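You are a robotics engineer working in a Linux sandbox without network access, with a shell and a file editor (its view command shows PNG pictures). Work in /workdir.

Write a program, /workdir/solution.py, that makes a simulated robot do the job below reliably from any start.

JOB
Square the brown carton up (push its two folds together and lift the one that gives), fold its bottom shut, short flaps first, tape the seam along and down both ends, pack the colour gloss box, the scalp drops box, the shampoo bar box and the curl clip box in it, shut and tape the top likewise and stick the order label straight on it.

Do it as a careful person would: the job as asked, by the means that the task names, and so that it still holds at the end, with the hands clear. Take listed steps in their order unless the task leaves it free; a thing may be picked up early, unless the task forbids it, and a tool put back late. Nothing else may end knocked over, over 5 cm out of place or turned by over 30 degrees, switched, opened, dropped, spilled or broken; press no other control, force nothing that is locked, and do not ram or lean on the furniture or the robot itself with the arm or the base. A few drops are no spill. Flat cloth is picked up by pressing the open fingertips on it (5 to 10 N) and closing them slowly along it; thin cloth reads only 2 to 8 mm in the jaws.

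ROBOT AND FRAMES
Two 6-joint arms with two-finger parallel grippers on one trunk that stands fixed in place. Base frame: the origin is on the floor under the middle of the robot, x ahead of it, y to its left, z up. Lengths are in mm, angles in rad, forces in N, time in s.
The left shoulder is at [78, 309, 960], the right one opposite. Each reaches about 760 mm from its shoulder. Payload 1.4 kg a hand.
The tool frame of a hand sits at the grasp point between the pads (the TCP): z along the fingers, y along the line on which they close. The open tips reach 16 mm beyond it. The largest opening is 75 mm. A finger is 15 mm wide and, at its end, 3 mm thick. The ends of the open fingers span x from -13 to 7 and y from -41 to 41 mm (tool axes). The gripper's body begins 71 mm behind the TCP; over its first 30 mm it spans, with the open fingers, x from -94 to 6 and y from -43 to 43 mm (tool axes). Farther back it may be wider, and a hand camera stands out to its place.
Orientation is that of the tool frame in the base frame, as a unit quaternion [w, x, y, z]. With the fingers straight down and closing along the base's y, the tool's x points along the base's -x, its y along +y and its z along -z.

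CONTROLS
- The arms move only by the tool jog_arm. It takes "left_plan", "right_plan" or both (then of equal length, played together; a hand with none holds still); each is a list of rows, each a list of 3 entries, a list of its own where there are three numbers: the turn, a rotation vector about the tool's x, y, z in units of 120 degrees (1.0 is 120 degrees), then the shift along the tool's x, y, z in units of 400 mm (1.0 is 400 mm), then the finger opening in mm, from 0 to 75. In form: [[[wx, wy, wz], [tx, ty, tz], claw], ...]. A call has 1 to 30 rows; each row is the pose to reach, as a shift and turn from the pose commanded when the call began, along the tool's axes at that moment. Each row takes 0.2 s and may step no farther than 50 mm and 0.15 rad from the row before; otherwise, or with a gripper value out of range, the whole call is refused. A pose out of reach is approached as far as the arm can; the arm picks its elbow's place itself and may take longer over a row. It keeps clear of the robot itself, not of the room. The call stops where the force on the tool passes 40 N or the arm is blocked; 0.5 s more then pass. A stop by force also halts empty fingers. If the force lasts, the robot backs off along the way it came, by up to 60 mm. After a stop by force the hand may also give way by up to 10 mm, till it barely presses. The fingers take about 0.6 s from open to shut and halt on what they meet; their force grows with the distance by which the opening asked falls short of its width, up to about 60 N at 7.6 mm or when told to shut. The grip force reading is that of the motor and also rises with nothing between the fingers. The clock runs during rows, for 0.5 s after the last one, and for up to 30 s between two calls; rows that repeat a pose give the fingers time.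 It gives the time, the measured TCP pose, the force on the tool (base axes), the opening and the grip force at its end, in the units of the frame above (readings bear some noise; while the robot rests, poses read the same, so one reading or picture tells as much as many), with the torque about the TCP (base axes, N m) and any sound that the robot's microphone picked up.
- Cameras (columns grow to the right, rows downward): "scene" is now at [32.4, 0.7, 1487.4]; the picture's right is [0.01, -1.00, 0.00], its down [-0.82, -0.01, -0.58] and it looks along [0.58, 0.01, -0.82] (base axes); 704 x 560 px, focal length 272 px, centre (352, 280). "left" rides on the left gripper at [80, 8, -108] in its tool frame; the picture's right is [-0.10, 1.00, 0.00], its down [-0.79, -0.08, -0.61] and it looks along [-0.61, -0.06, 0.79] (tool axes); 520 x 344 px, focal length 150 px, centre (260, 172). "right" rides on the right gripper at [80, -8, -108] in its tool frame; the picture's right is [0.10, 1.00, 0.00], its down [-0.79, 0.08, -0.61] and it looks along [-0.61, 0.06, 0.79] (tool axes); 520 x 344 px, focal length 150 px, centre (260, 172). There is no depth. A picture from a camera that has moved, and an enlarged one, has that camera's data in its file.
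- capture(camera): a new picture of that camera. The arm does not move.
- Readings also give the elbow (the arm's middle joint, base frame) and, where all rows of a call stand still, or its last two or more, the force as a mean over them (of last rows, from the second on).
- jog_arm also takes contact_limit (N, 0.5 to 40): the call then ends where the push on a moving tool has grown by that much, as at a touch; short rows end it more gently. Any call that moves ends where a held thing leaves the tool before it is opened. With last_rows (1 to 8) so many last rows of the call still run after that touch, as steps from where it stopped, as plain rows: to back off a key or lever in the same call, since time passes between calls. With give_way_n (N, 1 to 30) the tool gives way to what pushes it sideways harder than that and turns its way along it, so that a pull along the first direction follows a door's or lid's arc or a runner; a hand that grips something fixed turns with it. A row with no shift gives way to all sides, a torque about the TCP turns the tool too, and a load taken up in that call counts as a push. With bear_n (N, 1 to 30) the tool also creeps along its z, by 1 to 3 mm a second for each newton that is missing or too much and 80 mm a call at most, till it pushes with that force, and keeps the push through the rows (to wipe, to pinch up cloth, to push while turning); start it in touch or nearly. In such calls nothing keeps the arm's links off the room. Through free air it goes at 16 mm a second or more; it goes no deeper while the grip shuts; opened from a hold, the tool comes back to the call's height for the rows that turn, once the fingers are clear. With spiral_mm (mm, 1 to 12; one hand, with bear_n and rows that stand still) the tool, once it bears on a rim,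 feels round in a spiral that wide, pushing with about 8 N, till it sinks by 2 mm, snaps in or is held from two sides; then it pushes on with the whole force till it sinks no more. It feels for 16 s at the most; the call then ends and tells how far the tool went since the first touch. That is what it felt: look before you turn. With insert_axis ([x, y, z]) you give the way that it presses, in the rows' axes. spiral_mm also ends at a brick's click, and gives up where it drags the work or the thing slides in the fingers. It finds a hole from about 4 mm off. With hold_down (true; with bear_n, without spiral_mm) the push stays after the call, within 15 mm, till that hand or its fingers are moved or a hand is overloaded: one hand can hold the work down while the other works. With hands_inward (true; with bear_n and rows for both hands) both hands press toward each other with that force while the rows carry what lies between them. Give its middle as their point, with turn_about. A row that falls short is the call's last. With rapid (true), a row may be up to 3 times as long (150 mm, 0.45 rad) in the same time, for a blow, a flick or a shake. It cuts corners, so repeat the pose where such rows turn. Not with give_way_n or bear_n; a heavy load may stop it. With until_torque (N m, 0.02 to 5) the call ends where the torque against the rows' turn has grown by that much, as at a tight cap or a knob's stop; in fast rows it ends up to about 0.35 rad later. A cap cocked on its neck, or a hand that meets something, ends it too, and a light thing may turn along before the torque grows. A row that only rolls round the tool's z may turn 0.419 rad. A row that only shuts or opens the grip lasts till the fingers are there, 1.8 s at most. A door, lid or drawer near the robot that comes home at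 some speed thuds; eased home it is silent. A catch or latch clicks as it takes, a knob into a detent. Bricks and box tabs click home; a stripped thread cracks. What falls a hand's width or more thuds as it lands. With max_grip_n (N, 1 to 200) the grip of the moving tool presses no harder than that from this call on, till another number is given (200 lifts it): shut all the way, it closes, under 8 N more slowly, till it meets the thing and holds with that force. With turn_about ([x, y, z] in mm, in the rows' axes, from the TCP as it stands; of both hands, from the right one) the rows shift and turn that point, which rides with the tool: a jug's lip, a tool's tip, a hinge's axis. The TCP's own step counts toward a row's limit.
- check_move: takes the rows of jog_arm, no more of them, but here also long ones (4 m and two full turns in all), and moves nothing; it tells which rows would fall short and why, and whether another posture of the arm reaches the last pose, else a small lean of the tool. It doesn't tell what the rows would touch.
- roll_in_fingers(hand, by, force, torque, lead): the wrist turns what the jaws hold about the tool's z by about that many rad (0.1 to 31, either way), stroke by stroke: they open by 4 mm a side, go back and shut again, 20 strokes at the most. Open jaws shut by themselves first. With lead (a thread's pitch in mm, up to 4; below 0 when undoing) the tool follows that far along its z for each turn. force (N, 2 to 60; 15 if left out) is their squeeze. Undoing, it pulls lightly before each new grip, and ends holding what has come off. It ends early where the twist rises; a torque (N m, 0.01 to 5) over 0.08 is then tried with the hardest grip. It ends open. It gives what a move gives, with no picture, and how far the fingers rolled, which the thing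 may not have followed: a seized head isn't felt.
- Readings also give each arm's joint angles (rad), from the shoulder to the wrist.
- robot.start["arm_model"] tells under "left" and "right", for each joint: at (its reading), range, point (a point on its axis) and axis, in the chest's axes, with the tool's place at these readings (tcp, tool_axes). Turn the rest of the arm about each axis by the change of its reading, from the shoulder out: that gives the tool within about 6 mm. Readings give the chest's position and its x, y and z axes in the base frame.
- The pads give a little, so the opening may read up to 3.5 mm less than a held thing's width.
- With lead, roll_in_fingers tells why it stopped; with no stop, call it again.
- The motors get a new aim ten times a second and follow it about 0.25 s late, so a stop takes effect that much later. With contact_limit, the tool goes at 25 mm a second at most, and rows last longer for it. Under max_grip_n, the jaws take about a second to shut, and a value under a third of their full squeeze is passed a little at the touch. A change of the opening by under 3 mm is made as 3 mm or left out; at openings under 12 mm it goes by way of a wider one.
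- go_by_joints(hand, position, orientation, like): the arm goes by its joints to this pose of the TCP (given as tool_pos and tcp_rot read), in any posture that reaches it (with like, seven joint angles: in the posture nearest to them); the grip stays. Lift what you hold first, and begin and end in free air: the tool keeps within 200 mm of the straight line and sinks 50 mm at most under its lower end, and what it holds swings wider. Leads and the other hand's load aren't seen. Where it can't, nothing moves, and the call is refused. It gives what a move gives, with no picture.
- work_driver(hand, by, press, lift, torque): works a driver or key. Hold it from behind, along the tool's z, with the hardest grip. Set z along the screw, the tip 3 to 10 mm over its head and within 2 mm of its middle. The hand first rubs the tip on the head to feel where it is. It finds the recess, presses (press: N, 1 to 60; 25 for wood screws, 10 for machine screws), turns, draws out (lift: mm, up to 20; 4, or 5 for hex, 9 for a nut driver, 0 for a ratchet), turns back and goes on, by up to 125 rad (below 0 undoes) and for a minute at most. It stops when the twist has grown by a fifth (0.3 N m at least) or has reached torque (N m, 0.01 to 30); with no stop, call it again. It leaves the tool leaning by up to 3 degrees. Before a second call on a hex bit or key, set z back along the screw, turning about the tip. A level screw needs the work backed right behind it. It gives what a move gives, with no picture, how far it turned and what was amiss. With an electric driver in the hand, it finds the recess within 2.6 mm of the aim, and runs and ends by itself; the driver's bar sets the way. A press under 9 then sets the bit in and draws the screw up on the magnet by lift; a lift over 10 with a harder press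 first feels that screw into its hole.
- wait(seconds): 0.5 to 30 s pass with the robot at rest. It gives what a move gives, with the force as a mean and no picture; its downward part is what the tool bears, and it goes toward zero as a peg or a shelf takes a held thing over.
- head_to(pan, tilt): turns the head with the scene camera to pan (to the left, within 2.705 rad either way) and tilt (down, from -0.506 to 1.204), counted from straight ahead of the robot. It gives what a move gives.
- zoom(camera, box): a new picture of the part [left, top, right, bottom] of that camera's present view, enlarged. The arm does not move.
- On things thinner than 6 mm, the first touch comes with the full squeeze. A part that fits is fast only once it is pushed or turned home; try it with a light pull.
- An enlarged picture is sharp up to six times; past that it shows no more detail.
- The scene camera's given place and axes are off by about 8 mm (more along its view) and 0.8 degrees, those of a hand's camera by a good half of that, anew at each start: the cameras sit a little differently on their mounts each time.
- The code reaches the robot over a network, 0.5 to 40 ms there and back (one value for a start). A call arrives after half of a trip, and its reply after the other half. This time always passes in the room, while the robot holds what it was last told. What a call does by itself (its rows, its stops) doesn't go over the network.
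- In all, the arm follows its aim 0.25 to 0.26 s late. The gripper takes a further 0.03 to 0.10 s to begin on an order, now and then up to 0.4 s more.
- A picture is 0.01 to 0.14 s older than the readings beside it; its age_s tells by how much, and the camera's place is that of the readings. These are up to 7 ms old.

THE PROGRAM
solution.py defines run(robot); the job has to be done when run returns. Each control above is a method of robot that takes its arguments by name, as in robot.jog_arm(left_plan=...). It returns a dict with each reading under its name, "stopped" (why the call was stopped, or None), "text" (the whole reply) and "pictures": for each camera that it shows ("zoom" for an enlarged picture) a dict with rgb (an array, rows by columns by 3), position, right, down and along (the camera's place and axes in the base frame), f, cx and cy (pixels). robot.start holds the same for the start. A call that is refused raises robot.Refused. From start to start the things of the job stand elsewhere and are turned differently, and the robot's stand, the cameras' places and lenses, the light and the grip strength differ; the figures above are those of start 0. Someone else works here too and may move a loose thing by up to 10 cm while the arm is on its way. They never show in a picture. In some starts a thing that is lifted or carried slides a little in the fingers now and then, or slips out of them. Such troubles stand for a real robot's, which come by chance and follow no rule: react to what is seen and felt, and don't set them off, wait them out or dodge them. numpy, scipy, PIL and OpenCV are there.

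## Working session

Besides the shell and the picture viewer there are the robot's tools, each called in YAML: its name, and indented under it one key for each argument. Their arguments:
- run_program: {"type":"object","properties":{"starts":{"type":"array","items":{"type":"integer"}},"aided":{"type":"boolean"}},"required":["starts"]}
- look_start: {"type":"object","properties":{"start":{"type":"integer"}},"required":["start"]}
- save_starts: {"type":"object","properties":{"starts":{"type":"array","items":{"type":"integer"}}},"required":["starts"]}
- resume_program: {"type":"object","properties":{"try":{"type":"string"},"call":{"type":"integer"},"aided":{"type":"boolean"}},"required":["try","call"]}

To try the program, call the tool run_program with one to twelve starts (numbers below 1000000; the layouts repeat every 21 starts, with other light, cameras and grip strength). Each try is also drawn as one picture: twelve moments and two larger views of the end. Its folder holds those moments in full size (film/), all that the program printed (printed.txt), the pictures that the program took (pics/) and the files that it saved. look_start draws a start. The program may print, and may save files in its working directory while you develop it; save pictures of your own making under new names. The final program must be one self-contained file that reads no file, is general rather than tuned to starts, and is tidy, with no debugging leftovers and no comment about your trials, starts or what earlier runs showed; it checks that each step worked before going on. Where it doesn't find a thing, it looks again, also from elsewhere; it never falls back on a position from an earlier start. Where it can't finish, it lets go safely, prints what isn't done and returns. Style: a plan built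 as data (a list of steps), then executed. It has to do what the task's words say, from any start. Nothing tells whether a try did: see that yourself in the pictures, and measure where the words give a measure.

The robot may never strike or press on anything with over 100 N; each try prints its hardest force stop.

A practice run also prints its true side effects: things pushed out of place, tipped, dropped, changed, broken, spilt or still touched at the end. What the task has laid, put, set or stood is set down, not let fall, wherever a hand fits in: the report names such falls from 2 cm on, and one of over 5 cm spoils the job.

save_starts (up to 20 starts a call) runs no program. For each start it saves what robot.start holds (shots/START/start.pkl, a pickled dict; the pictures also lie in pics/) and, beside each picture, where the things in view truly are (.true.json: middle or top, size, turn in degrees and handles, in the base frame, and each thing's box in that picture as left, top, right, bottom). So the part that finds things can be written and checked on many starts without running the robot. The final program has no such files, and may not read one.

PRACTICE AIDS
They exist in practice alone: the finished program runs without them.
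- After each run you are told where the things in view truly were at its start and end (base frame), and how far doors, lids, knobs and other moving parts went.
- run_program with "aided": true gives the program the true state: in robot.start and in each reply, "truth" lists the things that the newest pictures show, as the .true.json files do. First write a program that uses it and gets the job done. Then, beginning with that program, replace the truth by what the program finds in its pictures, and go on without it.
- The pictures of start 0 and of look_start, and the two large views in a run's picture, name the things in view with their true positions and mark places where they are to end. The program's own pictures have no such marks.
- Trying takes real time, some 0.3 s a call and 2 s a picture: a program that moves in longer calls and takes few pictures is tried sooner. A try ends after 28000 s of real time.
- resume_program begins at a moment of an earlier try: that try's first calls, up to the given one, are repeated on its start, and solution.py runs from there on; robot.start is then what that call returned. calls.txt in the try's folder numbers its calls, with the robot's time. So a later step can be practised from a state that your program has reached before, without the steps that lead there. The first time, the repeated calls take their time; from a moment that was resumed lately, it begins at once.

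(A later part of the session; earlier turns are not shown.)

```bash
cd /workdir && cat src/20_arms.py
```

```text
# ---------------------------------------------------------------- the arms

SIDE = {"left": 1, "right": -1}
OTHER = {"left": "right", "right": "left"}
DOWN = np.diag([-1.0, 1.0, -1.0])
LOW = vec(-2.583, -1.536, 0.30, -1.536, 0.035, -2.059)
HIGH = vec(3.019, 2.059, 3.054, 1.536, 3.107, 2.059)
STIFFNESS = vec(80, 80, 80, 10, 10, 10)
FRICTION = np.radians([0.42, 1.3, 1.3, 1.4, 1.0, 0.7])
SAG = np.radians([0.04, 0.06, 0.06, 0.5, 0.9, 0.9])
UPPER_ARM, FOREARM, FOREARM_RISE = 264.0, np.hypot(245, 60), np.arctan2(60, 245)
STRETCH = 515.0
TIP = 16.0
OPEN = 75.0


def shoulder_of(hand):
    return vec(60, 300 * SIDE[hand], 960)


def inverse(hand, p, R):
    """Joint angles for a tool pose, or for the nearest one to which the arm stretches."""
    s = SIDE[hand]
    z = R[:, 2]
    w = p - 166.3 * z - 44 * R[:, 0] - shoulder_of(hand)
    yaw = np.arctan2(w[1], w[0])
    out, across = vec(np.cos(yaw), np.sin(yaw), 0), vec(-np.sin(yaw), np.cos(yaw), 0)
    pitch = np.arctan2(-z[2], z @ out)
    r, h = np.hypot(w[0], w[1]) - 20 - 74 * np.cos(pitch), w[2] + 74 * np.sin(pitch)
    r, h = vec(r, h) * min(1, STRETCH / np.hypot(r, h))
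    span = np.hypot(r, h)
    shoulder = np.arctan2(r, h) - np.arccos(np.clip((UPPER_ARM**2 + span**2 - FOREARM**2) / (2 * UPPER_ARM * span), -1, 1))
    fore = FOREARM_RISE - np.arctan2(h - UPPER_ARM * np.cos(shoulder), r - UPPER_ARM * np.sin(shoulder))
    elbow = fore - shoulder + np.pi / 2
    x0 = -np.sin(pitch) * out - np.cos(pitch) * EZ
    roll = np.arctan2(-R[:, 1] @ x0, R[:, 0] @ x0)
    return vec(-s * yaw, shoulder, elbow, pitch - fore, np.pi / 2 + s * np.arcsin(np.clip(z @ across, -1, 1)), -s * roll)


def turn_about(axis, angle):
    R, i, j = np.eye(3), (axis + 1) % 3, (axis + 2) % 3
    R[i, i] = R[j, j] = np.cos(angle)
    R[j, i] = np.sin(angle)
    R[i, j] = -R[j, i]
    return R


def chain(hand, q):
    """Tool position and axes, and a point on and the direction of each joint's axis."""
    s = SIDE[hand]
    R0 = turn_about(2, -s * q[0])
    R1 = R0 @ turn_about(1, q[1])
    R2 = R1 @ turn_about(1, q[2] - np.pi / 2)
    R3 = R2 @ turn_about(1, q[3])
    R4 = R3 @ turn_about(2, s * (q[4] - np.pi / 2))
    R5 = R4 @ turn_about(0, -s * q[5])
    base = shoulder_of(hand)
    shoulder = base + 20 * R0[:, 0]
    elbow = shoulder + UPPER_ARM * R1[:, 2]
    wrist = elbow + R2 @ vec(245, 0, 60)
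    hub = wrist + 74 * R3[:, 0]
    tcp = hub + R5 @ vec(166.3, 0, -44)
    axes = np.array([-s * EZ, R0[:, 1], R0[:, 1], R0[:, 1], s * R3[:, 2], -s * R4[:, 0]])
    return tcp, np.column_stack([-R5[:, 2], R5[:, 1], R5[:, 0]]), np.array([base, shoulder, elbow, wrist, hub, hub]), axes


def jacobian(hand, q):
    tcp, _, points, axes = chain(hand, q)
    return np.vstack([np.cross(axes, tcp - points).T / 1000, axes.T])


def droop(hand, q):
    """How far the gears, behind the readings, give way to the arm's own weight."""
    tcp, R, points, axes = chain(hand, q)
    centres = [*(points[1:4] + points[2:5]) / 2, tcp + R @ vec(-40, 0, -110)]
    torque = np.zeros(6)
    for centre, weight, joints in zip(centres, (12.8, 9.8, 4.4, 7.4), (2, 3, 4, 6)):
        torque[:joints] += (axes * np.cross((centre - points) / 1000, -weight * EZ)).sum(1)[:joints]
    return SAG * torque


@dataclass
class Way:
    """A waypoint: TCP position, tool axes, opening, and the force and torque to exert there. None keeps the last."""
    p: np.ndarray = None
    R: np.ndarray = None
    grip: float = None
    force: np.ndarray = None
    torque: np.ndarray = None

    def after(self, last):
        return replace(last, **{k: v for k, v in vars(self).items() if v is not None})

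    def toward(self, other, f):
        R = self.R @ Rotation.from_rotvec(rotvec(self.R.T @ other.R) * f).as_matrix()
        return Way(self.p + f * (other.p - self.p), R, other.grip,
                   self.force + f * (other.force - self.force), self.torque + f * (other.torque - self.torque))

    def moved(self, shift, force=None):
        return replace(self, p=self.p + shift, force=self.force if force is None else force)

    @property
    def tip(self):
        return self.p + TIP * self.R[:, 2]


def tip_at(point, R, grip=0.0, force=ZERO):
    return Way(point - TIP * R[:, 2], R, grip, force, np.cross(TIP * R[:, 2], force) / 1000)


def touching(point, way, R, push=0.0):
    """The shut fingertips' foremost corner on a face, pushing this way into it; a push under 0 is a gap of so many mm."""
    corner = vec(-2.5, 0, 0) + vec(6.5, 3, 0) * np.clip(5 * way @ R, -1, 1)
    return tip_at(point - R @ corner - max(-push, 0) * way, R, force=max(push, 0) * way)


@dataclass
class Load:
    """What a hand holds, in tool axes: its weight, its centre of mass and spheres that wrap it."""
    weight: float = 0.0
    centre: np.ndarray = field(default_factory=lambda: ZERO)
    spheres: np.ndarray = field(default_factory=lambda: np.empty((0, 4)))


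@lru_cache(maxsize=None)
def hand_spheres(hand, grip):
    """Spheres that wrap the fingers (from the tips on), the gripper and its camera, in tool axes."""
    finger = [(-3, 2, 11, 6), (-3, 3, 0, 8), (-5, 5, -15, 10), (-6, 7, -34, 12), (-24, 7, -38, 11), (-8, 11, -56, 15), (-34, 11, -58, 15), (-60, 9, -63, 12)]
    fingers = [(x, s * (grip / 2 + y), z, r) for x, y, z, r in finger for s in (1, -1)]
    body = [(x, y, -88, 22) for x in (-76, -44, -12) for y in (-26, 0, 26)]
    camera = [(80, 8 * SIDE[hand], -108, 20), (52, 4 * SIDE[hand], -112, 14), (22, 0, -112, 16)]
    return np.array(fingers + body + camera, float)


class Arm:
    """One arm's true state, and what its soft joints must be told to get where they should be.

    Apart from what they sag, its true joint angles lie by zero off their readings, and the whole arm by shift off its drawing.
    """

    def __init__(self, hand, reading):
        self.hand, self.zero, self.shift = hand, np.zeros(6), ZERO
        self.sense = np.zeros(6, int)
        self.load = Load()
        self.goal = Way(None, DOWN, OPEN, ZERO, ZERO)
        self.read(reading)
        self.command = self.reading.copy()
        self.relax()

    def relax(self):
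        """Aim at where the tool is, with no push, and forget what was learnt about friction."""
        self.goal = Way(self.p, self.R, self.goal.grip, ZERO, ZERO)
        self.band = np.array([-FRICTION, FRICTION])

    def read(self, reading):
        self.reading = np.delete(reading[self.hand + "_joint angles"], 2)
        self.width = reading[self.hand + "_width"]
        q = self.reading + self.zero
        self.q = q + droop(self.hand, q) - SAG * self.effort(self.goal, q)
        self.p, self.R = self.pose(self.q)

    def pose(self, q):
        p, R = chain(self.hand, q)[:2]
        return p + self.shift, R

    def solve(self, way):
        return inverse(self.hand, way.p - self.shift, way.R)

    def margin(self, way):
        """How far the joint nearest to a limit is from it at this waypoint; 50 mm short of full stretch count as a radian."""
        q = self.solve(way)
        span = (UPPER_ARM + FOREARM) * np.cos((q[2] - FOREARM_RISE) / 2)
        return float(min((q - self.zero - LOW).min(), (HIGH + self.zero - q).min(), (STRETCH - 0.5 - span) / 50))

    @property
    def tip(self):
        return self.p + TIP * self.R[:, 2]

    @property
    def tool(self):
        return Solid(self.p, self.R, ZERO)

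    def spheres(self, q, grip, loaded=True):
        tcp, R, (_, shoulder, elbow, wrist, hub, _), axes = chain(self.hand, q)
        local = np.vstack([hand_spheres(self.hand, round(grip)), (self.load if loaded else Load()).spheres])
        motors = [(*(hub + 41 * R[:, 2]), 36), (*hub, 40)] + [(*(wrist + f * (hub - wrist) + 65 * SIDE[self.hand] * axes[4]), 45) for f in (1.15, 0.55)]
        forearm = [(*(wrist + f * (elbow - wrist)), r) for f, r in ((0, 54), (0.25, 46), (0.5, 48), (0.75, 58), (1, 58))]
        upper_arm = [(*(elbow + f * (shoulder - elbow)), 55) for f in (0.25, 0.5)]
        return np.vstack([np.column_stack([tcp + local[:, :3] @ R.T, local[:, 3]]), motors, forearm, upper_arm]) + np.r_[self.shift, 0]

    def spheres_at(self, way):
        return self.spheres(self.solve(way), way.grip)

    def claims(self, way):
        """Its spheres at this waypoint as it truly stands, but for the fingertips, and as it is told to stand."""
        q = self.solve(way)
        return self.spheres(q, way.grip)[6:], self.spheres(q + self.lead(way, q), way.grip, loaded=False) - np.r_[self.shift, 0]

    def effort(self, way, q):
        """The joints' torques that bear the load and exert the force wanted."""
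        up = self.load.weight * EZ
        return jacobian(self.hand, q).T @ np.r_[way.force + up, way.torque + np.cross(way.R @ self.load.centre / 1000, up)]

    def lead(self, way, q):
        """By how much a command must differ from the true joint angles, were there no friction."""
        return self.effort(way, q) * (1 / STIFFNESS + SAG) - droop(self.hand, q) - self.zero

    def commands(self, ways):
        """Joint commands that lead the waypoints by what friction and force take."""
        at, out = self.q.copy(), []
        for way in ways:
            q = self.solve(way)
            moves = np.abs(q - at) > 0.0015
            self.sense = np.where(moves, np.sign(q - at), self.sense).astype(int)
            at = np.where(moves, q, at)
            friction = np.where(self.sense > 0, self.band[1], np.where(self.sense < 0, self.band[0], 0))
            out.append(np.clip(at + friction + self.lead(way, q), LOW + 0.015, HIGH - 0.015))
        return out

    def learn(self, before):
        """After a move through free air: take the lag of each joint that slid as its friction."""
        lag = self.command - self.q - self.lead(self.goal, self.q)
        short = (self.solve(self.goal) - self.q) * self.sense > 0
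        for j, sense in enumerate(self.sense):
            if sense and (short[j] or abs(self.q[j] - before[j]) > 0.003):
                self.band[int(sense > 0), j] = sense * np.clip(sense * lag[j], 0, 2.2 * FRICTION[j])

    def miss(self):
        return norm(self.p - self.goal.p), np.degrees(norm(rotvec(self.R.T @ self.goal.R)))


def apart(a, b):
    """The gap between two sets of spheres."""
    return float((np.linalg.norm(a[:, None, :3] - b[None, :, :3], axis=2) - a[:, None, 3] - b[None, :, 3]).min())


def leeway(one, other):
    """The gap between two arms' claims. The robot refuses commands that would bring the links of one, its last spheres, near the other."""
    return min(apart(one[0], other[0]), apart(one[1][-11:], other[1]), apart(one[1], other[1][-11:]))


class Router:
    """Finds a way through free air for one arm, in joint space."""
    STRIDE = 0.06
    ROOM = vec(0.15, 0.15, 0.45, 0.12, 0.25, 0.12)

    def __init__(self, arm, goal, solids, other=None):
        self.arm, self.solids, self.other = arm, solids, other
        self.clear = 28.0
        self.grips = {arm.goal.grip, goal.grip}
        self.start, self.end = arm.solve(arm.goal), arm.solve(goal)
        self.ends = [(s[:, :3], self.gaps(s)) for s in map(self.spheres, (self.start, self.end))]

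    def spheres(self, q):
        return np.vstack([self.arm.spheres(q, grip) for grip in self.grips])

    def gaps(self, spheres):
        gap = gaps(spheres, self.solids)
        if self.other is not None:
            between = np.linalg.norm(spheres[:, None, :3] - self.other[None, :, :3], axis=2) - self.other[None, :, 3]
            gap = np.minimum(gap, between.min(1) - spheres[:, 3] - 15)
        return gap

    def free(self, q):
        """Clear of everything; near either end of the way, by as little as the end itself is."""
        spheres = self.spheres(q)
        need = np.min([gap - 4 + 0.15 * np.linalg.norm(spheres[:, :3] - at, axis=1) for at, gap in self.ends], 0)
        return bool((self.gaps(spheres) >= np.minimum(need, self.clear)).all())

    def within(self, q):
        """Well off the joints' limits and off full stretch."""
        return np.clip(q, LOW + self.arm.zero + self.ROOM, HIGH + self.arm.zero - self.ROOM * vec(1, 1, 0.3, 1, 1, 1))

    def line(self, a, b):
        n = int(np.abs(b - a).max() / self.STRIDE) + 1
        return [a + (b - a) * k / n for k in range(1, n + 1)]

    def open(self, *nodes):
        return all(self.free(q) for a, b in zip(nodes, nodes[1:]) for q in self.line(a, b))

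    def retreats(self, q):
        """Postures that lie a clear stretch up or back from this one."""
        p, R = self.arm.pose(q)
        shifts = [d * r for r in (50, 110, 180) for d in (EZ, -R[:, 2], unit(EZ - R[:, 2]))]
        postures = (self.within(self.arm.solve(Way(p + shift, R))) for shift in shifts)
        return [q] + [r for r in postures if self.open(q, r)]

    def nodes(self):
        if self.open(self.start, self.end):
            return [self.start, self.end]
        firsts, lasts = self.retreats(self.start), self.retreats(self.end)

        def length(vias):
            return np.abs(np.diff([self.start, *vias, self.end], axis=0)).max(1).sum()

        for vias in sorted(product(firsts, lasts), key=length)[:40]:
            if self.open(*vias):
                return [self.start, *vias, self.end]
        rng = np.random.default_rng(0)
        for spread in np.linspace(0.2, 1.0, 250):
            a, b = firsts[rng.integers(len(firsts))], lasts[rng.integers(len(lasts))]
            via = self.within(a + rng.random() * (b - a) + spread * rng.normal(size=6) * vec(0.7, 0.6, 0.6, 0.8, 0.6, 0.4))
            if self.free(via) and self.open(a, via, b):
                return [self.start, a, via, b, self.end]
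        return None

    def path(self):
        nodes = self.nodes()
        if nodes is None:
            self.clear = 10.0
            nodes = self.nodes()
        return nodes and [q for a, b in zip(nodes, nodes[1:]) if norm(b - a) > 1e-6 for q in self.line(a, b)] + [self.end]


class Body:
    """Moves the two arms."""

    def __init__(self, robot):
        self.robot = robot
        self.last = robot.start
        self.arms = {hand: Arm(hand, self.last) for hand in SIDE}
        self.left, self.right = self.arms["left"], self.arms["right"]

    def take(self, reply):
        self.last = reply
        for arm in self.arms.values():
            arm.read(reply)
        return reply

    def spheres(self):
        return np.vstack([arm.spheres(arm.q, arm.width, loaded=False) for arm in self.arms.values()])

    def wait(self, seconds):
        self.take(self.robot.wait(seconds=seconds))

    def play(self, rows, **options):
        """Send joint commands with openings, cut up to suit the limits of a row and of a call."""
        def told(h, q):
            return chain(h, q)[:2]

        poses = {h: [told(h, self.arms[h].command) + (None, self.arms[h].command)] for h in rows}
        for row in zip(*rows.values()):
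            parts = 1
            for h, (q, _) in zip(rows, row):
                (p, R), (p0, R0) = told(h, q), poses[h][-1][:2]
                parts = max(parts, int(norm(p - p0) / 46) + 1, int(norm(rotvec(R0.T @ R)) / 0.14) + 1)
            for h, (q, grip) in zip(rows, row):
                poses[h] += [told(h, part) + (grip, part) for part in np.linspace(poses[h][-1][3], q, parts + 1)[1:]]
        done, total = 0, len(poses[next(iter(rows))]) - 1
        while done < total:
            end = done + 1
            while end < min(done + 30, total) and all(np.trace(ps[done][1].T @ ps[end + 1][1]) > -0.5 for ps in poses.values()):
                end += 1
            plans = {}
            for h, ps in poses.items():
                p0, R0 = ps[done][:2]
                plans[h + "_plan"] = [[(rotvec(R0.T @ R) / np.radians(120)).tolist(), (R0.T @ (p - p0) / 400).tolist(), float(grip)]
                                      for p, R, grip, _ in ps[done + 1:end + 1]]
            reply = self.take(self.robot.jog_arm(**plans, **options))
            cut_short = reply["stopped"] or "out of reach" in reply["text"]
            for h, ps in poses.items():
                self.arms[h].command = self.arms[h].reading.copy() if cut_short else ps[end][3]
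            if cut_short:
                raise Failed("a hand has run into something or lost its hold") if reply["stopped"] else Crowded("the arms are in each other's way")
            done = end

    def move(self, left=None, right=None, step=35, turn=7, hold=0, exact=0, **options):
        """Straight from waypoint to waypoint, by at most step and turn a row; with exact, set right at the end so many times."""
        paths = {}
        for h, ways in (("left", left), ("right", right)):
            if ways is not None:
                paths[h] = [self.arms[h].goal]
                for way in ways if isinstance(ways, list) else [ways]:
                    paths[h].append(way.after(paths[h][-1]))
        fine = {h: [] for h in paths}
        for i in range(1, max(map(len, paths.values()))):
            legs = {h: (path[min(i - 1, len(path) - 1)], path[min(i, len(path) - 1)]) for h, path in paths.items()}
            n = max(int(max(norm(b.p - a.p) / step, np.degrees(norm(rotvec(a.R.T @ b.R))) / turn, norm(b.force - a.force) / 3) - 1e-6) + 1
                    for a, b in legs.values())
            for h, (a, b) in legs.items():
                fine[h] += [a.toward(b, k / n) for k in range(1, n + 1)]
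        for _ in range(exact + 1):
            before, rows = {h: self.arms[h].q.copy() for h in fine}, {}
            for h, ways in fine.items():
                ways = ways + ways[-1:] * max(hold, 2 if exact else 0)
                rows[h] = list(zip(self.arms[h].commands(ways), (way.grip for way in ways)))
                self.arms[h].goal = ways[-1]
            self.play(rows, **options)
            for h in fine:
                if exact and self.arms[h].miss()[0] < 20 and self.arms[h].margin(self.arms[h].goal) > 0.02:
                    self.arms[h].learn(before[h])
            if all(off < 1.5 and turned < 0.7 for off, turned in (self.arms[h].miss() for h in fine)):
                break
            fine = {h: ways[-1:] for h, ways in fine.items()}

    def back_off(self, hand, solids):
        """Up and away from the work, whichever way that the robot allows keeps the hand clearest of it and of the other arm."""
        arm, other = self.arms[hand], self.arms[OTHER[hand]]
        beside, told = other.claims(other.goal), chain(hand, arm.command)[1]

        def room(shift):
            ways = [arm.goal.moved(f * shift) for f in (0.15, 0.3, 0.5, 0.75, 1)]
            return sum(np.minimum(gaps(arm.spheres_at(way), solids), 10).sum() + min(leeway(arm.claims(way), beside), 45)
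                       + 200 * min(arm.margin(way) - 0.05, 0) for way in ways) + shift[2] / 10

        if gaps(arm.spheres_at(arm.goal), solids).min() < 20 or leeway(arm.claims(arm.goal), beside) < 40:
            shifts = [70 * way for way in map(unit, grid((-2, 3, 1), (-2, 3, 1), (1, 4, 2))) if way @ arm.R[:, 2] < 0.25]
            for shift in sorted(shifts, key=room, reverse=True):
                if "would meet" not in self.robot.check_move(**{hand + "_plan": [[[0, 0, 0], (shift @ told / 400).tolist(), arm.goal.grip]]})["text"]:
                    return self.move(**{hand: arm.goal.moved(shift)}, step=12)

    def follow(self, paths, goals, exact):
        """Along paths in joint space, all ending together."""
        n = max(len(path) for path in paths.values()) * 2 // 3 + 1
        ways = {}
        for h, path in paths.items():
            ways[h] = [Way(*self.arms[h].pose(path[int(np.ceil(len(path) * k / n)) - 1]), goals[h].grip if 3 * k > n else None, ZERO, ZERO)
                       for k in range(1, n)] + [goals[h]]
        self.move(**ways, step=46, turn=8)
        for h in paths:
            self.remind(h)
        if any(self.arms[h].miss()[0] > 45 for h in paths):
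            raise Failed("an arm was held up on its way")
        if exact:
            self.move(**{h: Way() for h in paths}, exact=exact)

    def remind(self, hand):
        """Give the arm its command as a whole, since rows only tell it how far to go on."""
        q = self.arms[hand].command
        p, R = chain(hand, q)[:2]
        with suppress(self.robot.Refused):
            self.take(self.robot.go_by_joints(hand=hand, position=p.tolist(), like=np.insert(q, 2, 0).tolist(),
                                              orientation=np.roll(Rotation.from_matrix(R).as_quat(), 1).tolist()))

    def halt(self, hand):
        """Stay where the hand is, and stop pushing."""
        arm = self.arms[hand]
        arm.command = arm.reading.copy()
        self.remind(hand)
        arm.relax()

    def routes(self, solids, goals):
        """The legs that take the hands to their goals, each a path for one hand or, where they stay well apart, for both."""
        if len(goals) == 2:
            paths = {h: Router(self.arms[h], goals[h], solids).path() for h in goals}
            if all(paths.values()) and all(apart(*(self.arms[h].spheres(path[int(f * (len(path) - 1))], goals[h].grip) for h, path in paths.items())) > 70
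                                           for f in np.linspace(0, 1, 25)):
                return [paths]
        for order in (list(goals), list(goals)[::-1])[:len(goals)]:
            there, legs = {h: arm.spheres_at(arm.goal) for h, arm in self.arms.items()}, []
            for h in order:
                legs.append({h: Router(self.arms[h], goals[h], solids, there[OTHER[h]]).path()})
                there[h] = self.arms[h].spheres_at(goals[h])
            if all(path for leg in legs for path in leg.values()):
                return legs
        raise Crowded("no free way for the arm")

    def travel(self, solids, exact=0, **goals):
        """Through free air, round the solids and round each other; hands that are hemmed in back off first."""
        goals = {h: way.after(replace(self.arms[h].goal, force=ZERO, torque=ZERO)) for h, way in goals.items()}
        for last_try in (False, False, True):
            try:
                for paths in self.routes(solids, goals):
                    self.follow(paths, goals, exact)
                return
            except Crowded:
                if last_try:
                    raise
            for hand in goals:
                self.halt(hand)
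            for hand in goals:
                with suppress(Crowded):
                    self.back_off(hand, solids)

    def eases(self, hand, stations, snug=False):
        """How comfortably the arm takes these waypoints, each among its solids: 1 with room to spare, 0 at a limit or in touch.

        The fingertips may touch, and the rest of the fingers needs less room than the hand; in a snug place, hardly any.
        """
        arm = self.arms[hand]
        for way, _ in stations:
            yield arm.margin(way) / 0.3
        for way, solids in stations:
            gap = gaps(arm.spheres(arm.solve(way), way.grip, loaded=False), solids)
            yield min(gap[6:16].min() / 12 + 0.8 * snug, gap[16:].min() / 25)
```

```bash
cd /workdir && cat src/60_job.py src/62_survey.py src/80_plan.py
```

```text
# ---------------------------------------------------------------- the job

PARKED = {hand: Way(vec(170, 560 * side, 1000), rot(EZ, 60 * side) @ DOWN) for hand, side in SIDE.items()}
ABOVE_THE_TABLE = standing(620, -100, TABLE, 0, (700, 760, HEIGHT + 2 * FLAP))


@dataclass
class Held:
    """A thing in a hand: how and from where it was taken, and how it sits in the tool's axes."""
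    name: str
    hand: str
    hold: "Hold"
    origin: Solid
    seat: Solid

    def at(self, thing, force=ZERO):
        """The waypoint that brings it to this place."""
        R = thing.axes @ self.seat.axes.T
        return Way(thing.centre - R @ self.seat.centre, R, 0.0, force, ZERO)


class Job:
    """What is known of the table, and the means to look and to move."""

    def __init__(self, robot):
        self.body = Body(robot)
        self.eyes = Eyes(self.body)
        self.things = {}
        self.carton = FLAT
        self.held = self.work_spot = self.packing_spot = self.lane = self.gun_home = self.stroked = None
        self.taped = set()

    def solids(self, *without):
        solids = TRUNK + [thing.bears(part) for name, thing in self.things.items() if name not in without for part in kind_for(name, thing).bulk]
        return solids + ([] if "carton" in without else self.carton.solids())

    def screens(self, name):
        """What may stand between a camera and this thing."""
        goods = [self.carton.shell.bears(box) for box in self.carton.goods.values()]
        return self.solids(name, "table", *((GUN, "label feeder") if name == LABEL else ()))[len(TRUNK):] + goods

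    def top(self, margin=0):
        """The table's top: from where to where it reaches in x and in y."""
        corners = self.things["table"].corners()[:, :2]
        return np.column_stack([np.sort(corners, 0)[3] + margin, np.sort(corners, 0)[4] - margin])

    def on_table(self, solids):
        """How far within the table's rim these solids lie."""
        points, (low, high) = np.vstack([solid.corners()[:, :2] for solid in solids]), self.top().T
        return min((points - low).min(), (high - points).min())

    def slipped(self):
        return self.held is not None and self.body.arms[self.held.hand].width < min(self.held.hold.width - 1, 3)

    def idle(self, hand):
        return not self.body.arms[hand].goal.force.any() and not (self.held and self.held.hand == hand)

    def travel(self, exact=0, shun=(), **goals):
        """Through free air; a hand that has nothing to do gets out of the way."""
        away = {h: PARKED[h] for h, arm in self.body.arms.items() if self.idle(h) and norm(arm.goal.p - PARKED[h].p) > 1}
        self.body.travel([*self.solids(), *shun], exact, **{**away, **goals})

    def park(self, *hands):
        self.body.travel(self.solids(), **{hand: PARKED[hand] for hand in hands or SIDE})

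    def aim(self, stations, options):
        """For each hand, those of its optional tool axes with which it takes its stations most easily, apart from the other hand; and the ease.

        stations(hand, axes) gives the waypoints, each among its solids.
        """
        ranked = {}
        for hand, choices in options.items():
            eases = [(least(self.body.eases(hand, stations(hand, R))), R) for R in choices]
            ranked[hand] = [(ease, R, [self.body.arms[hand].claims(way) for way, _ in stations(hand, R)])
                            for ease, R in sorted(eases, key=lambda pair: pair[1][2, 2] / 20 - pair[0])[:60]]

        def checks(choice):
            yield from (ease for ease, _, _ in choice)
            for one, other in combinations(choice, 2):
                yield from (np.interp(leeway(a, b), (-25, 12, 50), (-1, 0.5, 1)) for a, b in zip(one[2], other[2]))

        choice, ease = best_of([(sum(1 + R[2, 2] for _, R, _ in choice) / 40, choice) for choice in product(*ranked.values())], checks)
        log("aim", round(ease, 2), [(h[0], round(e, 2), R[:, 2].round(2).tolist(), R[:, 0].round(2).tolist()) for h, (e, R, _) in zip(ranked, choice or ())])
        return {hand: R for hand, (_, R, _) in zip(ranked, choice or ())}, ease


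def least(eases):
    """The least of some eases, 1 at most; one under 0 is bad enough."""
    low = 1.0
    for ease in eases:
        low = min(low, ease)
        if low < 0:
            break
    return low


def feasible(found, what):
    """What a search found, if it can be done at all."""
    option, ease = found
    if ease < BARELY:
        raise Failed(f"no way to {what}")
    return option


@lru_cache(maxsize=None)
def downward(most):
    """Tool axes that lean by up to so much from straight down, to all sides and at every roll."""
    leans = [(0, 0)] + [(lean, side) for lean in range(12, most + 1, 12) for side in np.linspace(0, 360, 6 + lean // 4, endpoint=False)]
    return [rot(heading(side + 90), -lean) @ rot(EZ, roll) @ DOWN for lean, side in leans for roll in range(0, 360, 30)]


def astride(across, leans=range(-60, 61, 5)):
    """Tool axes that close along this level line, at any lean."""
    return [frame(rot(across, lean) @ -EZ, y=side * across) for lean in leans for side in (1, -1)]


def view(job, hand, target, toward, distance, span, shun=()):
    """A picture of the target from a hand's camera, looking past its fingers and what they hold in about this direction."""
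    arm, other, solids = job.body.arms[hand], job.body.arms[OTHER[hand]], [*job.solids(), *shun]
    (eye, axes), other = job.eyes.mounts[hand], other.spheres_at(other.goal)
    own = np.vstack([hand_spheres(hand, round(arm.goal.grip))[:-3], arm.load.spheres])
    ranges = np.linalg.norm(own[:, :3] - eye, axis=1)
    rays = [rot(EY, up) @ rot(axes[:, 1], aside) @ axes[:, 2] for up, aside in product((0, 15, 30), (-45, -30, 0, 30, 45))]
    rays = [ray for ray in rays if (np.arccos((own[:, :3] - eye) @ ray / ranges) - np.arcsin(np.minimum(own[:, 3] / ranges, 1))).min() > 0.12]
    straight = frame(toward, x=vec(0.3, 0.2, 0.9))
    options = []
    for lean, ray, roll in product((0, 20, 40), rays, range(0, 360, 30)):
        for side in range(0, 360, 45 if lean else 360):
            R = straight @ rot(heading(side), lean) @ rot(EZ, roll) @ frame(ray, y=EY).T
            way = Way(target - R @ (eye + distance * ray), R, arm.goal.grip)
            options.append((lean / 100 + norm(arm.solve(way) - arm.q) / 8, way))

    def checks(way):
        yield from job.body.eases(hand, [(way, solids)])
        yield min(gaps(arm.spheres_at(way), solids).min() / 25, apart(arm.spheres_at(way), other) / 60)

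    job.travel(shun=shun, **{hand: feasible(best_of(options, checks), "get a good view")})
    return job.eyes.look(hand, target, span)


def clear_picture(job, solids, span, movable=tuple(SIDE)):
    """A picture of these solids from the head, with an arm parked first if it hides much of them and is free to go."""
    points = np.vstack([solid.outline()[:, :3] for solid in solids])
    whole, arms = job.eyes.placed(job.eyes.whole["scene"]), job.body.arms
    column, row = np.clip(whole.pixels(points), 0, whole.size - 1).astype(int).T
    hiding = [hand for hand in movable if whole.covered(arms[hand].spheres(arms[hand].q, arms[hand].width))[row, column].mean() > 0.12]
    if hiding:
        job.park(*hiding)
    return job.eyes.look("scene", points.mean(0), span)


def glances(job, solids, span, movable=tuple(SIDE)):
    """Pictures in which a thing should show, each with how far from its last place to seek it there:
    one close up from the head, and if the arms are free a wide one and one from each hand, high over all that may stand on the table."""
    yield clear_picture(job, solids, span, movable), 120
    if len(movable) == 2:
        middle = np.mean([solid.centre for solid in solids], 0)
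        job.park()
        yield job.eyes.look("scene", middle, span + 500), 330
        for hand in SIDE:
            with suppress(Failed):
                yield view(job, hand, middle, unit(level(middle - shoulder_of(hand))) - 1.2 * EZ, 450, 1000, [ABOVE_THE_TABLE]), 330


def find(job, name):
    thing = job.things[name]
    kind, place, others = kind_for(name, thing), place_of(thing), job.screens(name)
    for picture, reach in glances(job, kind.parts(place), 320 + max(kind.size)):
        found = kind.confirm(place, [picture], others)
        if found is None:
            found = kind.seek(round_about(place, reach), [picture], others)
        if found is not None:
            job.things[name] = kind.at(*found)
            return job.things[name]
    raise Failed(f"the {name} is not to be seen")


def seen_from(job, hand, name, thing):
    """The exact place of a thing that should lie here, as the hand over it sees it; None if it is not there."""
    kind = replace(kind_for(name, thing), foot=thing.centre[2] - thing.size[2] / 2)
    found = kind.confirm(np.r_[place_of(thing), 0], [job.eyes.look(hand, thing.centre, 2.2 * max(thing.size))], job.screens(name))
    return None if found is None else kind.at(*found)


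def scan_flap(job, carton, picture, key):
    """The carton with this flap at the angle at which its free edges lie best on the picture's; those that show on its crease tell nothing."""
    others = [solid for solid in carton.solids() if norm(solid.centre - carton.flap(*key).centre) > 1] + job.screens("carton")
    across = unit(np.cross(carton.wall(key[0]).axes[:, 0], carton.hinge(*key)[0] - picture.p))

    def support(angle):
        flaps = [carton.folded(key[:1], key[1], angle).flap(*key)]
        tracing = Tracing(picture, flaps, others, None, 12)
        free = ramp(np.abs((tracing.points(flaps) - picture.p) @ across), 5, 10)
        return free @ (tracing.scores(np.zeros(len(free))) - 0.4) - abs(angle - carton.flaps[key]) / 12

    return carton.folded(key[:1], key[1], max(range(-20, 93, 2), key=support))


def fit_carton(job, known, picture, flaps, shear):
    """The carton as the picture shows it near this guess, and how well it fits."""
    def fitted(guess, doubt):
        def carton(v):
            return guess.placed(*v[:3], angle=v[3], flaps={**guess.flaps, **dict(zip(flaps, v[4:]))})

        values = np.r_[place_of(guess), guess.angle, [guess.flaps[key] for key in flaps]]
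        found, score = fit(lambda v: carton(v).solids(), values, (5, 5, 3, shear, *[doubt] * len(flaps)), [picture], job.screens("carton"), reaches=(14, 6, 3))
        return carton(found), score

    carton, score = fitted(known, 0)
    for key in 2 * list(flaps):
        carton = scan_flap(job, carton, picture, key)
    return fitted(carton, 3) if flaps else (carton, score)


def measure(job, *guesses, flaps=(), shear=0.0, movable=tuple(SIDE)):
    """Look at the carton and note how it stands: as known, or as one of these guesses. These flaps may have moved, and its squareness by about shear.

    The farther a fit is from what is known, the better it has to be; one that reaches into the leaflet is none.
    """
    for picture, reach in glances(job, job.carton.solids(), 600, movable):
        maps, twists = edge_maps(picture), range(-reach // 4, reach // 4 + 1, 4)
        fits = [fit_carton(job, job.carton, picture, flaps, shear)]
        for guess in (job.carton, *guesses):
            shift = sweep(picture, maps, guess.solids(), job.screens("carton"), guess.centre, reach, twists)
            carton, score = fit_carton(job, guess.placed(*place_of(guess) + shift), picture, flaps, shear)
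            fits.append((carton, score - norm(shift[:2]) / 4000 - 0.02 * (guess is not job.carton)))
        fits = [(carton, score) for carton, score in fits if score > 0.39 and clearance(carton.solids(), [job.things["leaflet"]]) > -25]
        if fits:
            job.carton = max(fits, key=lambda pair: pair[1])[0]
            return job.carton
    raise Failed("the carton is not as it should be")


def glimpse(job, *guesses, shear):
    """Measure the carton if enough of it shows between the hands at work."""
    with suppress(Failed):
        measure(job, *guesses, shear=shear, movable=())
    return job.carton


# ---------------------------------------------------------------- the first look round

# Joint angles that show the table from many sides and tell each joint's error from the others', well above what lies there.
POSTURES = {
    "left": [(-0.17, 1.2, 0.63, 1.24, 0.41, 0.94), (0.65, 0.6, 0.86, 1.3, 1.88, 1.24), (1.05, 0.82, 0.94, 1.23, 2.56, 1.65),
             (0.08, 0.31, 2.66, -1.27, 0.78, 1.67), (0.52, -0.03, 2.76, -1.2, 1.46, 1.48), (-0.1, 0.48, 2.34, -1.15, 0.32, -1.11),
             (0.19, 0.12, 2.8, -1.2, 0.72, -1.73), (1.13, 0.95, 1.13, 1.23, 2.78, -0.91), (1.05, 0.77, 1.2, 1.23, 2.18, -0.58),
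             (0.29, 0.54, 1.44, 1.2, 1.06, -1.67)],
    "right": [(-0.62, 0.75, 1.43, 1.29, 0.66, 0.88), (-0.55, 0.41, 2.07, 1.02, 0.35, 1.37), (0.73, 0.9, 0.85, 1.14, 2.18, 0.29),
              (0.76, 0.84, 0.61, 0.91, 2.85, 1.85), (-0.04, 0.09, 2.51, -1.25, 0.61, 1.37), (0.81, -0.22, 2.81, -1.15, 2.08, 0.88),
              (0.24, -0.02, 2.81, -1.29, 2.4, -0.73), (1.11, 0.28, 2.61, -0.99, 2.8, -1.69), (0.72, 0.55, 1.76, 1.19, 2.91, -1.71),
              (0.11, 0.36, 1.23, 1.32, 1.51, -1.21)]}
IN_FRONT = ((250, 850), (-500, 450))
UNSEEN = TRUNK + [standing(800, 0, 0, 0, (1150, 2000, 835)), standing(800, -250, 0, 0, (440, 700, 1030))]


def look_round(job):
    """Take pictures from the head and from both hands, and learn the robot's own errors from them."""
    body, eyes = job.body, job.eyes

    def shot(picture):
        arm = body.arms.get(picture.camera)
        return picture, arm and arm.reading, landmarks(picture)

    body.travel(UNSEEN, **PARKED)
    eyes.turn_head(-0.15, 0.95)
    shots = [shot(eyes.look("scene", vec(*spot), 620)) for spot in ((720, -230, 860), (560, 100, 770), (500, -420, 760))]
    for hand, postures in POSTURES.items():
        for q in postures:
            body.travel(UNSEEN, **{hand: Way(*body.arms[hand].pose(q))})
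            shots.append(shot(eyes.look(hand)))
        body.travel(UNSEEN, **{hand: PARKED[hand]})
    return calibrate(eyes, shots)


def set_level(job, pictures):
    """The pictures do not tell how high the robot stands, but the height at which the things on the table then show does."""
    rises = []
    for kind in (FLAT_KIND, *(KINDS[name] for name in BOXES)):
        for place in kind.guesses(IN_FRONT, pictures[0])[:1]:
            place, score = fit(kind.parts, np.r_[place, 0], (8, 8, 5, 8), pictures, [], kind.tint, (30, 10, 4))
            rises += [place[3]] * (score > kind.sure)
    if len(rises) < 2:
        raise Failed("the things of the job are not to be seen")
    log('rises', np.array(rises))
    drop = np.median(rises) * EZ
    job.eyes.correct({**job.eyes.mounts, "scene": (job.eyes.mounts["scene"][0] - drop @ job.eyes.whole["scene"].R, job.eyes.mounts["scene"][1])},
                     {hand: (arm.zero, arm.shift - drop) for hand, arm in job.body.arms.items()})
    return [replace(picture, p=picture.p - drop) for picture in pictures]


def survey(job):
    pictures = look_round(job)
    pictures = set_level(job, [job.eyes.look("scene")] + pictures)

    def seek(name, kind, area):
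        place = kind.seek(area, pictures, [])
        if place is None:
            raise Failed(f"the {name} is not to be seen")
        return place

    def note(name, area):
        job.things[name] = KINDS[name].at(*seek(name, KINDS[name], area))

    note("table", ((500, 850), (-420, 50)))
    (near, far), (right, left) = job.top()
    note("leaflet", ((near + 300, far - 70), (right + 200, left - 200)))
    for name in (LABEL, GUN, *BOXES):
        note(name, job.top())
    job.carton = job.carton.placed(*seek("carton", FLAT_KIND, job.top(40)))
    job.things["label feeder"] = KINDS["label feeder"].at(*job.things[LABEL].at(26, 0, 0)[:2], job.things[LABEL].yaw)


# ---------------------------------------------------------------- the plan

ATTEMPTS = 4


@dataclass
class Step:
    what: str
    do: callable
    args: tuple = ()


PLAN = [Step("look the table over", survey),
        Step("make room for the carton", make_room),
        Step("square the carton up", square_up),
        Step("fold the bottom's short flaps", fold_short, (BOTTOM,)),
        Step("fold the bottom's long flaps", fold_long, (BOTTOM,)),
        Step("tape the bottom over one end", tape, (BOTTOM,)),
        Step("tape the bottom over the other end", tape, (BOTTOM,)),
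        Step("turn the carton upright", turn_upright),
        *(Step(f"pack the {name}", pack, (name,)) for name in BOXES),
        Step("fold the top's short flaps", fold_short, (TOP,)),
        Step("fold the top's long flaps", fold_long, (TOP,)),
        Step("tape the top over one end", tape, (TOP,)),
        Step("tape the top over the other end", tape, (TOP,)),
        Step("lay the label on the carton", lay_label),
        Step("press the label down", press_label),
        Step("put the tape gun back", return_gun)]


def let_go(job, for_good):
    """After a mishap: stop pushing, let go of what should not be held, put back what is, and take the hands away.

    The label, which would stick wherever it is put, stays in the hand while there is another try.
    """
    body = job.body
    for hand in SIDE:
        body.halt(hand)
    if job.slipped():
        note_fall(job)
    body.move(**{h: Way(grip=min(arm.width + 30, OPEN) if job.idle(h) and not arm.goal.grip and arm.width > 1 else None) for h, arm in body.arms.items()},
              hold=3)
    for hand in SIDE:
        with suppress(Crowded):
            body.back_off(hand, job.solids())
    with suppress(Failed):
        job.park(*filter(job.idle, SIDE))
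    if job.held and (job.held.name != LABEL or for_good):
        put_back(job)
    job.park(*filter(job.idle, SIDE))


def attempt(job, step):
    """Whether the step was done; after a mishap it is begun again from a new look."""
    for k in range(1, ATTEMPTS + 1):
        try:
            step.do(job, *step.args)
            return True
        except (Failed, job.body.robot.Refused) as mishap:
            print(f"{step.what}: {mishap}")
            log('MISHAP', step.what, mishap, '#', job.body.robot.n)
        for _ in range(3):
            with suppress(Failed, job.body.robot.Refused):
                let_go(job, k == ATTEMPTS)
                break
        else:
            break
    return False


def run(robot):
    job = Job(robot)
    for k, step in enumerate(PLAN):
        if not attempt(job, step):
            print("Not done: " + "; ".join(left.what for left in PLAN[k:]) + ".")
            return
    print("The carton is packed, taped and labelled.")
```

```bash
cd /workdir && cat src/64_carry.py
```

```text
# ---------------------------------------------------------------- taking, carrying and dragging

PACKING_REACH = 515.0


@dataclass(eq=False)
class Hold:
    """The tool's place and axes in a thing's own axes, the thing's width there, and by how much the jaws open wider."""
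    p: np.ndarray
    R: np.ndarray
    width: float
    spare: float

    def on(self, thing, share=1.0):
        return Way(thing.at(*self.p), thing.axes @ self.R, min(self.width + share * self.spare, OPEN), ZERO, ZERO)


def on_handle(lean, side, back=0):
    return Hold(HANDLE - back * EX, frame(sin(lean) * EX - cos(lean) * EZ, y=side * EY), 22, 44)


def on_box(size, shift, lean, side):
    R = frame(rot(EX, lean) @ -EZ, y=side * EX)
    return Hold(vec(0, shift * size[1], size[2] / 2 - 15) - TIP * R[:, 2], R, size[0], 24)


def holds_of(name, size):
    """The ways to take a thing from above, each with its cost."""
    if name == GUN:
        holds = [(abs(lean) / 400 + back / 100, on_handle(lean, side, back)) for lean, side, back in product(range(-20, 41, 10), (1, -1), (0, 15, 30))]
        spheres = hand_spheres("right", 66)
        return [(cost, hold) for cost, hold in holds if gaps(np.column_stack([hold.p + spheres[:, :3] @ hold.R.T, spheres[:, 3]]), KINDS[GUN].bulk[1:]).min() > 12]
    return [(abs(shift) / 3 + abs(lean) / 600, on_box(size, shift, lean, side))
            for shift, lean, side in product((0, -0.15, 0.15, -0.3, 0.3), (0, -10, 10, -20, 20, -32, 32, -45, 45, -56, 56), (1, -1))]


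def load_of(name, seat):
    if name == GUN:
        return Load(GUN_WEIGHT, seat.at(*GUN_MASS_CENTRE), np.array([(*seat.at(*sphere[:3]), sphere[3]) for sphere in GUN_SPHERES]))
    if name == LABEL:
        return Load(0.0, seat.centre, np.array([(*seat.at(x, y, -sag), 18) for x, sag in ((0, 10), (42, 28)) for y in (-22, 22)]))
    return Load(0.6, seat.centre, np.array([(*seat.at(0, f * seat.size[1], 0), 0.62 * seat.size[0]) for f in (-0.35, 0, 0.35)]))


def way_down(job, thing):
    """The shifts from its place through which a thing comes down to it; into the carton, well off the flap at the nearer end."""
    carton = job.carton
    if not carton.holds(thing):
        return [55 * EZ, 6 * EZ]
    rim = carton.centre[2] + HEIGHT / 2 - thing.corners()[:, 2].min()
    inward = 14 * np.sign(carton.along @ (carton.centre - thing.centre)) * carton.along
    return [inward + (rim + above) * EZ for above in (FLAP + 14, FLAP / 2, -12)] + [6 * EZ]


def hold_eases(job, name, thing, hand, hold, share):
    """How easily a hand takes or leaves a thing at this place, with the jaws so far open."""
    way, solids = hold.on(thing, share), job.solids(name)
    yield from job.body.eases(hand, [(way.moved(shift), solids) for shift in (ZERO, *way_down(job, thing)[:-1])], job.carton.holds(thing))
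    yield gaps(job.body.arms[hand].spheres_at(way)[:6], job.solids(name, "table")).min() / 4 + 0.6


def best_carry(job, name, thing, goals, hands=tuple(SIDE), enough=np.inf):
    """The hand, the hold and the goal, of these (cost, goal) pairs, with which the thing is most easily carried; and the ease."""
    picks = [(cost, hand, hold, least(hold_eases(job, name, thing, hand, hold, 1))) for hand in hands for cost, hold in holds_of(name, thing.size)]

    def checks(option):
        hand, hold, goal, ease = option
        yield ease
        yield from hold_eases(job, name, goal, hand, hold, 0.25)

    options = [(cost + more, (hand, hold, goal, ease)) for cost, hand, hold, ease in picks if ease > 0 for more, goal in goals]
    option, ease = best_of(options, checks, enough)
    return option and option[:3], ease


def either_way(box, cost=0.0):
    return [(cost, replace(box, axes=box.axes @ rot(EZ, turn))) for turn in (0, 180)]


def take(job, name, hand, hold):
    body, arm, known = job.body, job.body.arms[hand], job.things[name]
    job.travel(exact=1, **{hand: hold.on(known).moved(55 * EZ)})
    thing = seen_from(job, hand, name, known)
    if thing is None:
        raise Failed(f"the {name} is no longer where it was")
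    body.move(**{hand: hold.on(thing).moved(26 * EZ)}, step=15, exact=1)
    body.move(**{hand: hold.on(thing)}, step=10, exact=2, tag='down')
    if arm.miss()[0] > 8:
        raise Failed(f"the fingers do not get round the {name}")
    body.move(**{hand: Way(grip=0.0)}, hold=9, max_grip_n=200 if name == GUN else 14, tag='shut')
    if abs(arm.width - hold.width + 1) > 4:
        raise Failed(f"the {name} is not in the fingers")
    job.held = Held(name, hand, hold, thing, arm.tool.local(thing))
    arm.load = load_of(name, job.held.seat)
    del job.things[name]
    body.move(**{hand: arm.goal.moved(55 * EZ)}, step=12, hold=1, tag='lift')
    check_held(job)


def check_held(job):
    if job.slipped():
        raise Failed(f"the {job.held.name} has slipped out")


def note_fall(job):
    """What has slipped out lies about under the hand."""
    held, arm = job.held, job.body.arms[job.held.hand]
    job.things[held.name] = kind_for(held.name, held.seat).at(*place_of(arm.tool.bears(held.seat)))
    job.held, arm.load = None, Load()


def reseat(job):
    """See how the thing now sits in the fingers, unless the gripper hides most of it: it may have slid or turned between them."""
    check_held(job)
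    held, arm = job.held, job.body.arms[job.held.hand]
    if held.seat.centre[0] < -40:
        return
    kind = kind_for(held.name, held.seat)
    picture = job.eyes.look(held.hand)

    def seat(v):
        return Solid(v[:3], turned(v[3:]), ZERO).bears(held.seat)

    v, score = fit(lambda v: [arm.tool.bears(seat(v)).bears(part) for part in kind.shown], np.zeros(6), (5, 1, 5, 0.01, 0.07, 0.01),
                   [picture], [], kind.tint, (16, 7, 3))
    log('   reseat', v[:3], np.degrees(v[3:]), round(score, 2)); seat_truth(job, seat(v))
    if score > 0.6:
        held.seat = seat(v)
        arm.load = load_of(held.name, held.seat)


def put(job, goal):
    body, held, shifts = job.body, job.held, way_down(job, goal)
    hand, arm = held.hand, job.body.arms[held.hand]
    job.travel(exact=1, **{hand: held.at(goal).moved(shifts[0])})
    reseat(job)
    way = held.at(goal)
    for shift in shifts:
        body.move(**{hand: way.moved(shift)}, step=10, exact=2, tag='lower')
        check_held(job)
        if arm.miss()[0] > (25 if held.name == GUN else 14):
            raise Failed(f"the {held.name} does not get down to its place")
    arm.load = Load()
    body.move(**{hand: way.moved(ZERO, -(5 if held.name == GUN else 1.5) * EZ)}, step=3, hold=2, tag='set')
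    free = replace(way, grip=min(arm.width + (40 if held.name == GUN else 12), OPEN))
    job.held, job.things[held.name] = None, goal
    body.move(**{hand: free}, hold=2, max_grip_n=200)
    body.move(**{hand: free.moved(25 * EZ)}, step=8, exact=1, tag='free')
    body.move(**{hand: [free.moved(shift) for shift in shifts[-2::-1]]}, step=15)


def put_back(job):
    """Set the held thing down where it was taken from, or as near there as there is room."""
    held, solids, others = job.held, job.solids(), job.solids("table")

    def checks(goal):
        parts = [goal.bears(part) for part in kind_for(held.name, goal).bulk]
        yield min(job.on_table(parts) - job.on_table([held.origin]), job.on_table(parts), 0) / 10 + 1
        yield clearance(parts, others) / 5
        yield from (4 * ease for ease in job.body.eases(held.hand, [(held.at(goal).moved(shift), solids) for shift in way_down(job, goal)], True))

    goals = [(norm(shift) / 400, held.origin.moved(shift)) for shift in grid((-150, 151, 30), (-150, 151, 30), (0, 1, 1))]
    put(job, best_of(goals, checks)[0])


def carry(job, name, hand, hold, goal):
    log('carry', name, hand, hold.p, hold.R[:, 2].round(2).tolist(), place_of(job.things[name]), '->', place_of(goal))
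    take(job, name, hand, hold)
    put(job, goal)


def plan_drag(job, name, courses):
    among = job.solids(), job.solids(name)
    return job.aim(lambda h, R: [(touching(courses[h][k], -EZ, R), among[k]) for k in (0, -1)], dict.fromkeys(courses, downward(48)))


def drag(job, name, courses, force):
    """Drag a thing over the table with a fingertip of one or both hands pressed on it, through each hand's points."""
    body, R = job.body, feasible(plan_drag(job, name, courses), f"drag the {name}")

    def at(k, push):
        return {h: touching(points[k], -EZ, R[h], push) for h, points in courses.items()}

    job.travel(**at(0, -35))
    body.move(**at(0, -8), exact=2)
    body.move(**at(0, force), hold=1, tag='press')
    body.move(**{h: [touching(b, -EZ, R[h], force).moved(ZERO, force * (0.3 * unit(b - a + 1e-6) - EZ)) for a, b in zip(points, points[1:])]
                 for h, points in courses.items()}, step=6, hold=1, tag='slid')
    body.move(**at(-1, 0))
    body.move(**at(-1, -40))


def drag_box(job, name, point, shift):
    points = [point, point + shift]
    hand = max(SIDE, key=lambda h: plan_drag(job, name, {h: points})[1] - max(norm(p - shoulder_of(h)) for p in points) / 300)
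    drag(job, name, {hand: points}, 8)


def draw_near(job, name, goals):
    """Drag a box to where a hand can carry it on to one of these goals, or at least toward the robot."""
    box, others = job.things[name], job.solids(name, "table")

    def checks(shift):
        yield job.on_table([box.moved(shift)]) / 15
        yield clearance([box.moved(f * shift) for f in (0.3, 0.6, 1)], others) / 8
        yield max(best_carry(job, name, box.moved(shift), goals, enough=0.6)[1], -shift[0] / 500)

    shifts = [far * heading(way) for far in (60, 100, 140) for way in range(100, 261, 20)]
    shift = feasible(best_of([(norm(shift) / 600, shift) for shift in shifts], checks, 0.6), f"get at the {name}")
    log('draw near', name, box.centre, shift)
    drag_box(job, name, box.at(0, 0, box.size[2] / 2) - box.size[0] / 5 * unit(shift), shift)
    job.things[name] = box.moved(shift)


def handy_places(job, name, lane):
    """Free places for a box left of this line, each with its cost: the least where the left hand can take it aslant to pack it."""
    (near, _), (_, left) = job.top()
    size, others, goals = job.things[name].size, job.solids(name, "table"), []
    for x, y, turn in grid((near + 40, max(640, near + 300), 20), (lane + 20, min(left - 20, lane + 400), 20), (-20, 21, 20)):
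        out = vec(x, y, 0) - level(shoulder_of("left"))
        spot = standing(x, y, TABLE, azimuth(out) - 90 + turn, size)
        if job.on_table([spot]) > 10 and spot.corners()[:, 1].min() > lane and (room := clearance([spot], others)) > 14:
            cost = max(abs(norm(out) - 420) - 70, 0) / 300 + abs(turn) / 200 + np.interp(room, (14, 26, 80), (1.2, 0.04, 0.13)) + (left - y) / 1500
            goals += either_way(spot, cost + 1 - least(hold_eases(job, name, spot, "left", on_box(size, 0.15, 45, -1), 1)))
    return goals


def plan_aside(job, name):
    return best_carry(job, name, job.things[name], handy_places(job, name, job.lane), enough=0.9)


def set_aside(job, name):
    """One move of a box toward a place left of the carton's work: a carry there, a carry to where the left hand can take it on, or a drag."""
    how, ease = plan_aside(job, name)
    if ease < 0.25:
        halfway = [(cost, goal) for cost, goal in handy_places(job, name, job.lane - 250) if cost < 1.2 and goal.centre[1] < job.lane + 40]
        how, ease = best_carry(job, name, job.things[name], halfway, enough=0.9)
    if ease < 0.25:
        draw_near(job, name, halfway)
    else:
        carry(job, name, *how)
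    find(job, name)


def make_room(job):
    """Choose where the carton is to be worked on and where to be packed, and set the boxes that lie in its way aside."""
    fixed, near = job.solids("carton", "table", *BOXES), job.top()[0, 0]
    wanted = vec(420, -150) + max(near - 335, 0) * vec(1, 0.8)

    def checks(xy):
        yield (gaps(np.array([(*xy, z, 0) for z in (760, 820, 900)]), fixed).min() - 140) / 30

    spots = grid((near + 85, wanted[0] + 1, 5), (-250, -50, 10))
    job.work_spot = feasible(best_of([(norm(xy - wanted) / 300, xy) for xy in spots], checks), "stand the carton on the table")
    ahead = max(near + 65, 380) - shoulder_of("left")[0]
    job.packing_spot = shoulder_of("left")[:2] + vec(ahead, -np.sqrt(PACKING_REACH**2 - ahead**2))
    job.lane = max(job.work_spot[1] + 190, job.packing_spot[1] + 165, job.carton.creases()[0][1] + 100)
    log('spots', job.work_spot, job.packing_spot, 'lane', job.lane)
    for name in BOXES:
        find(job, name)
    for _ in range(12):
        strays = [name for name in BOXES if job.things[name].corners()[:, 1].min() < job.lane - 12]
        if not strays:
            return
        set_aside(job, max(strays, key=lambda name: plan_aside(job, name)[1] - job.things[name].centre[0] / 5000))
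    raise Failed("the boxes do not get out of the way")
```

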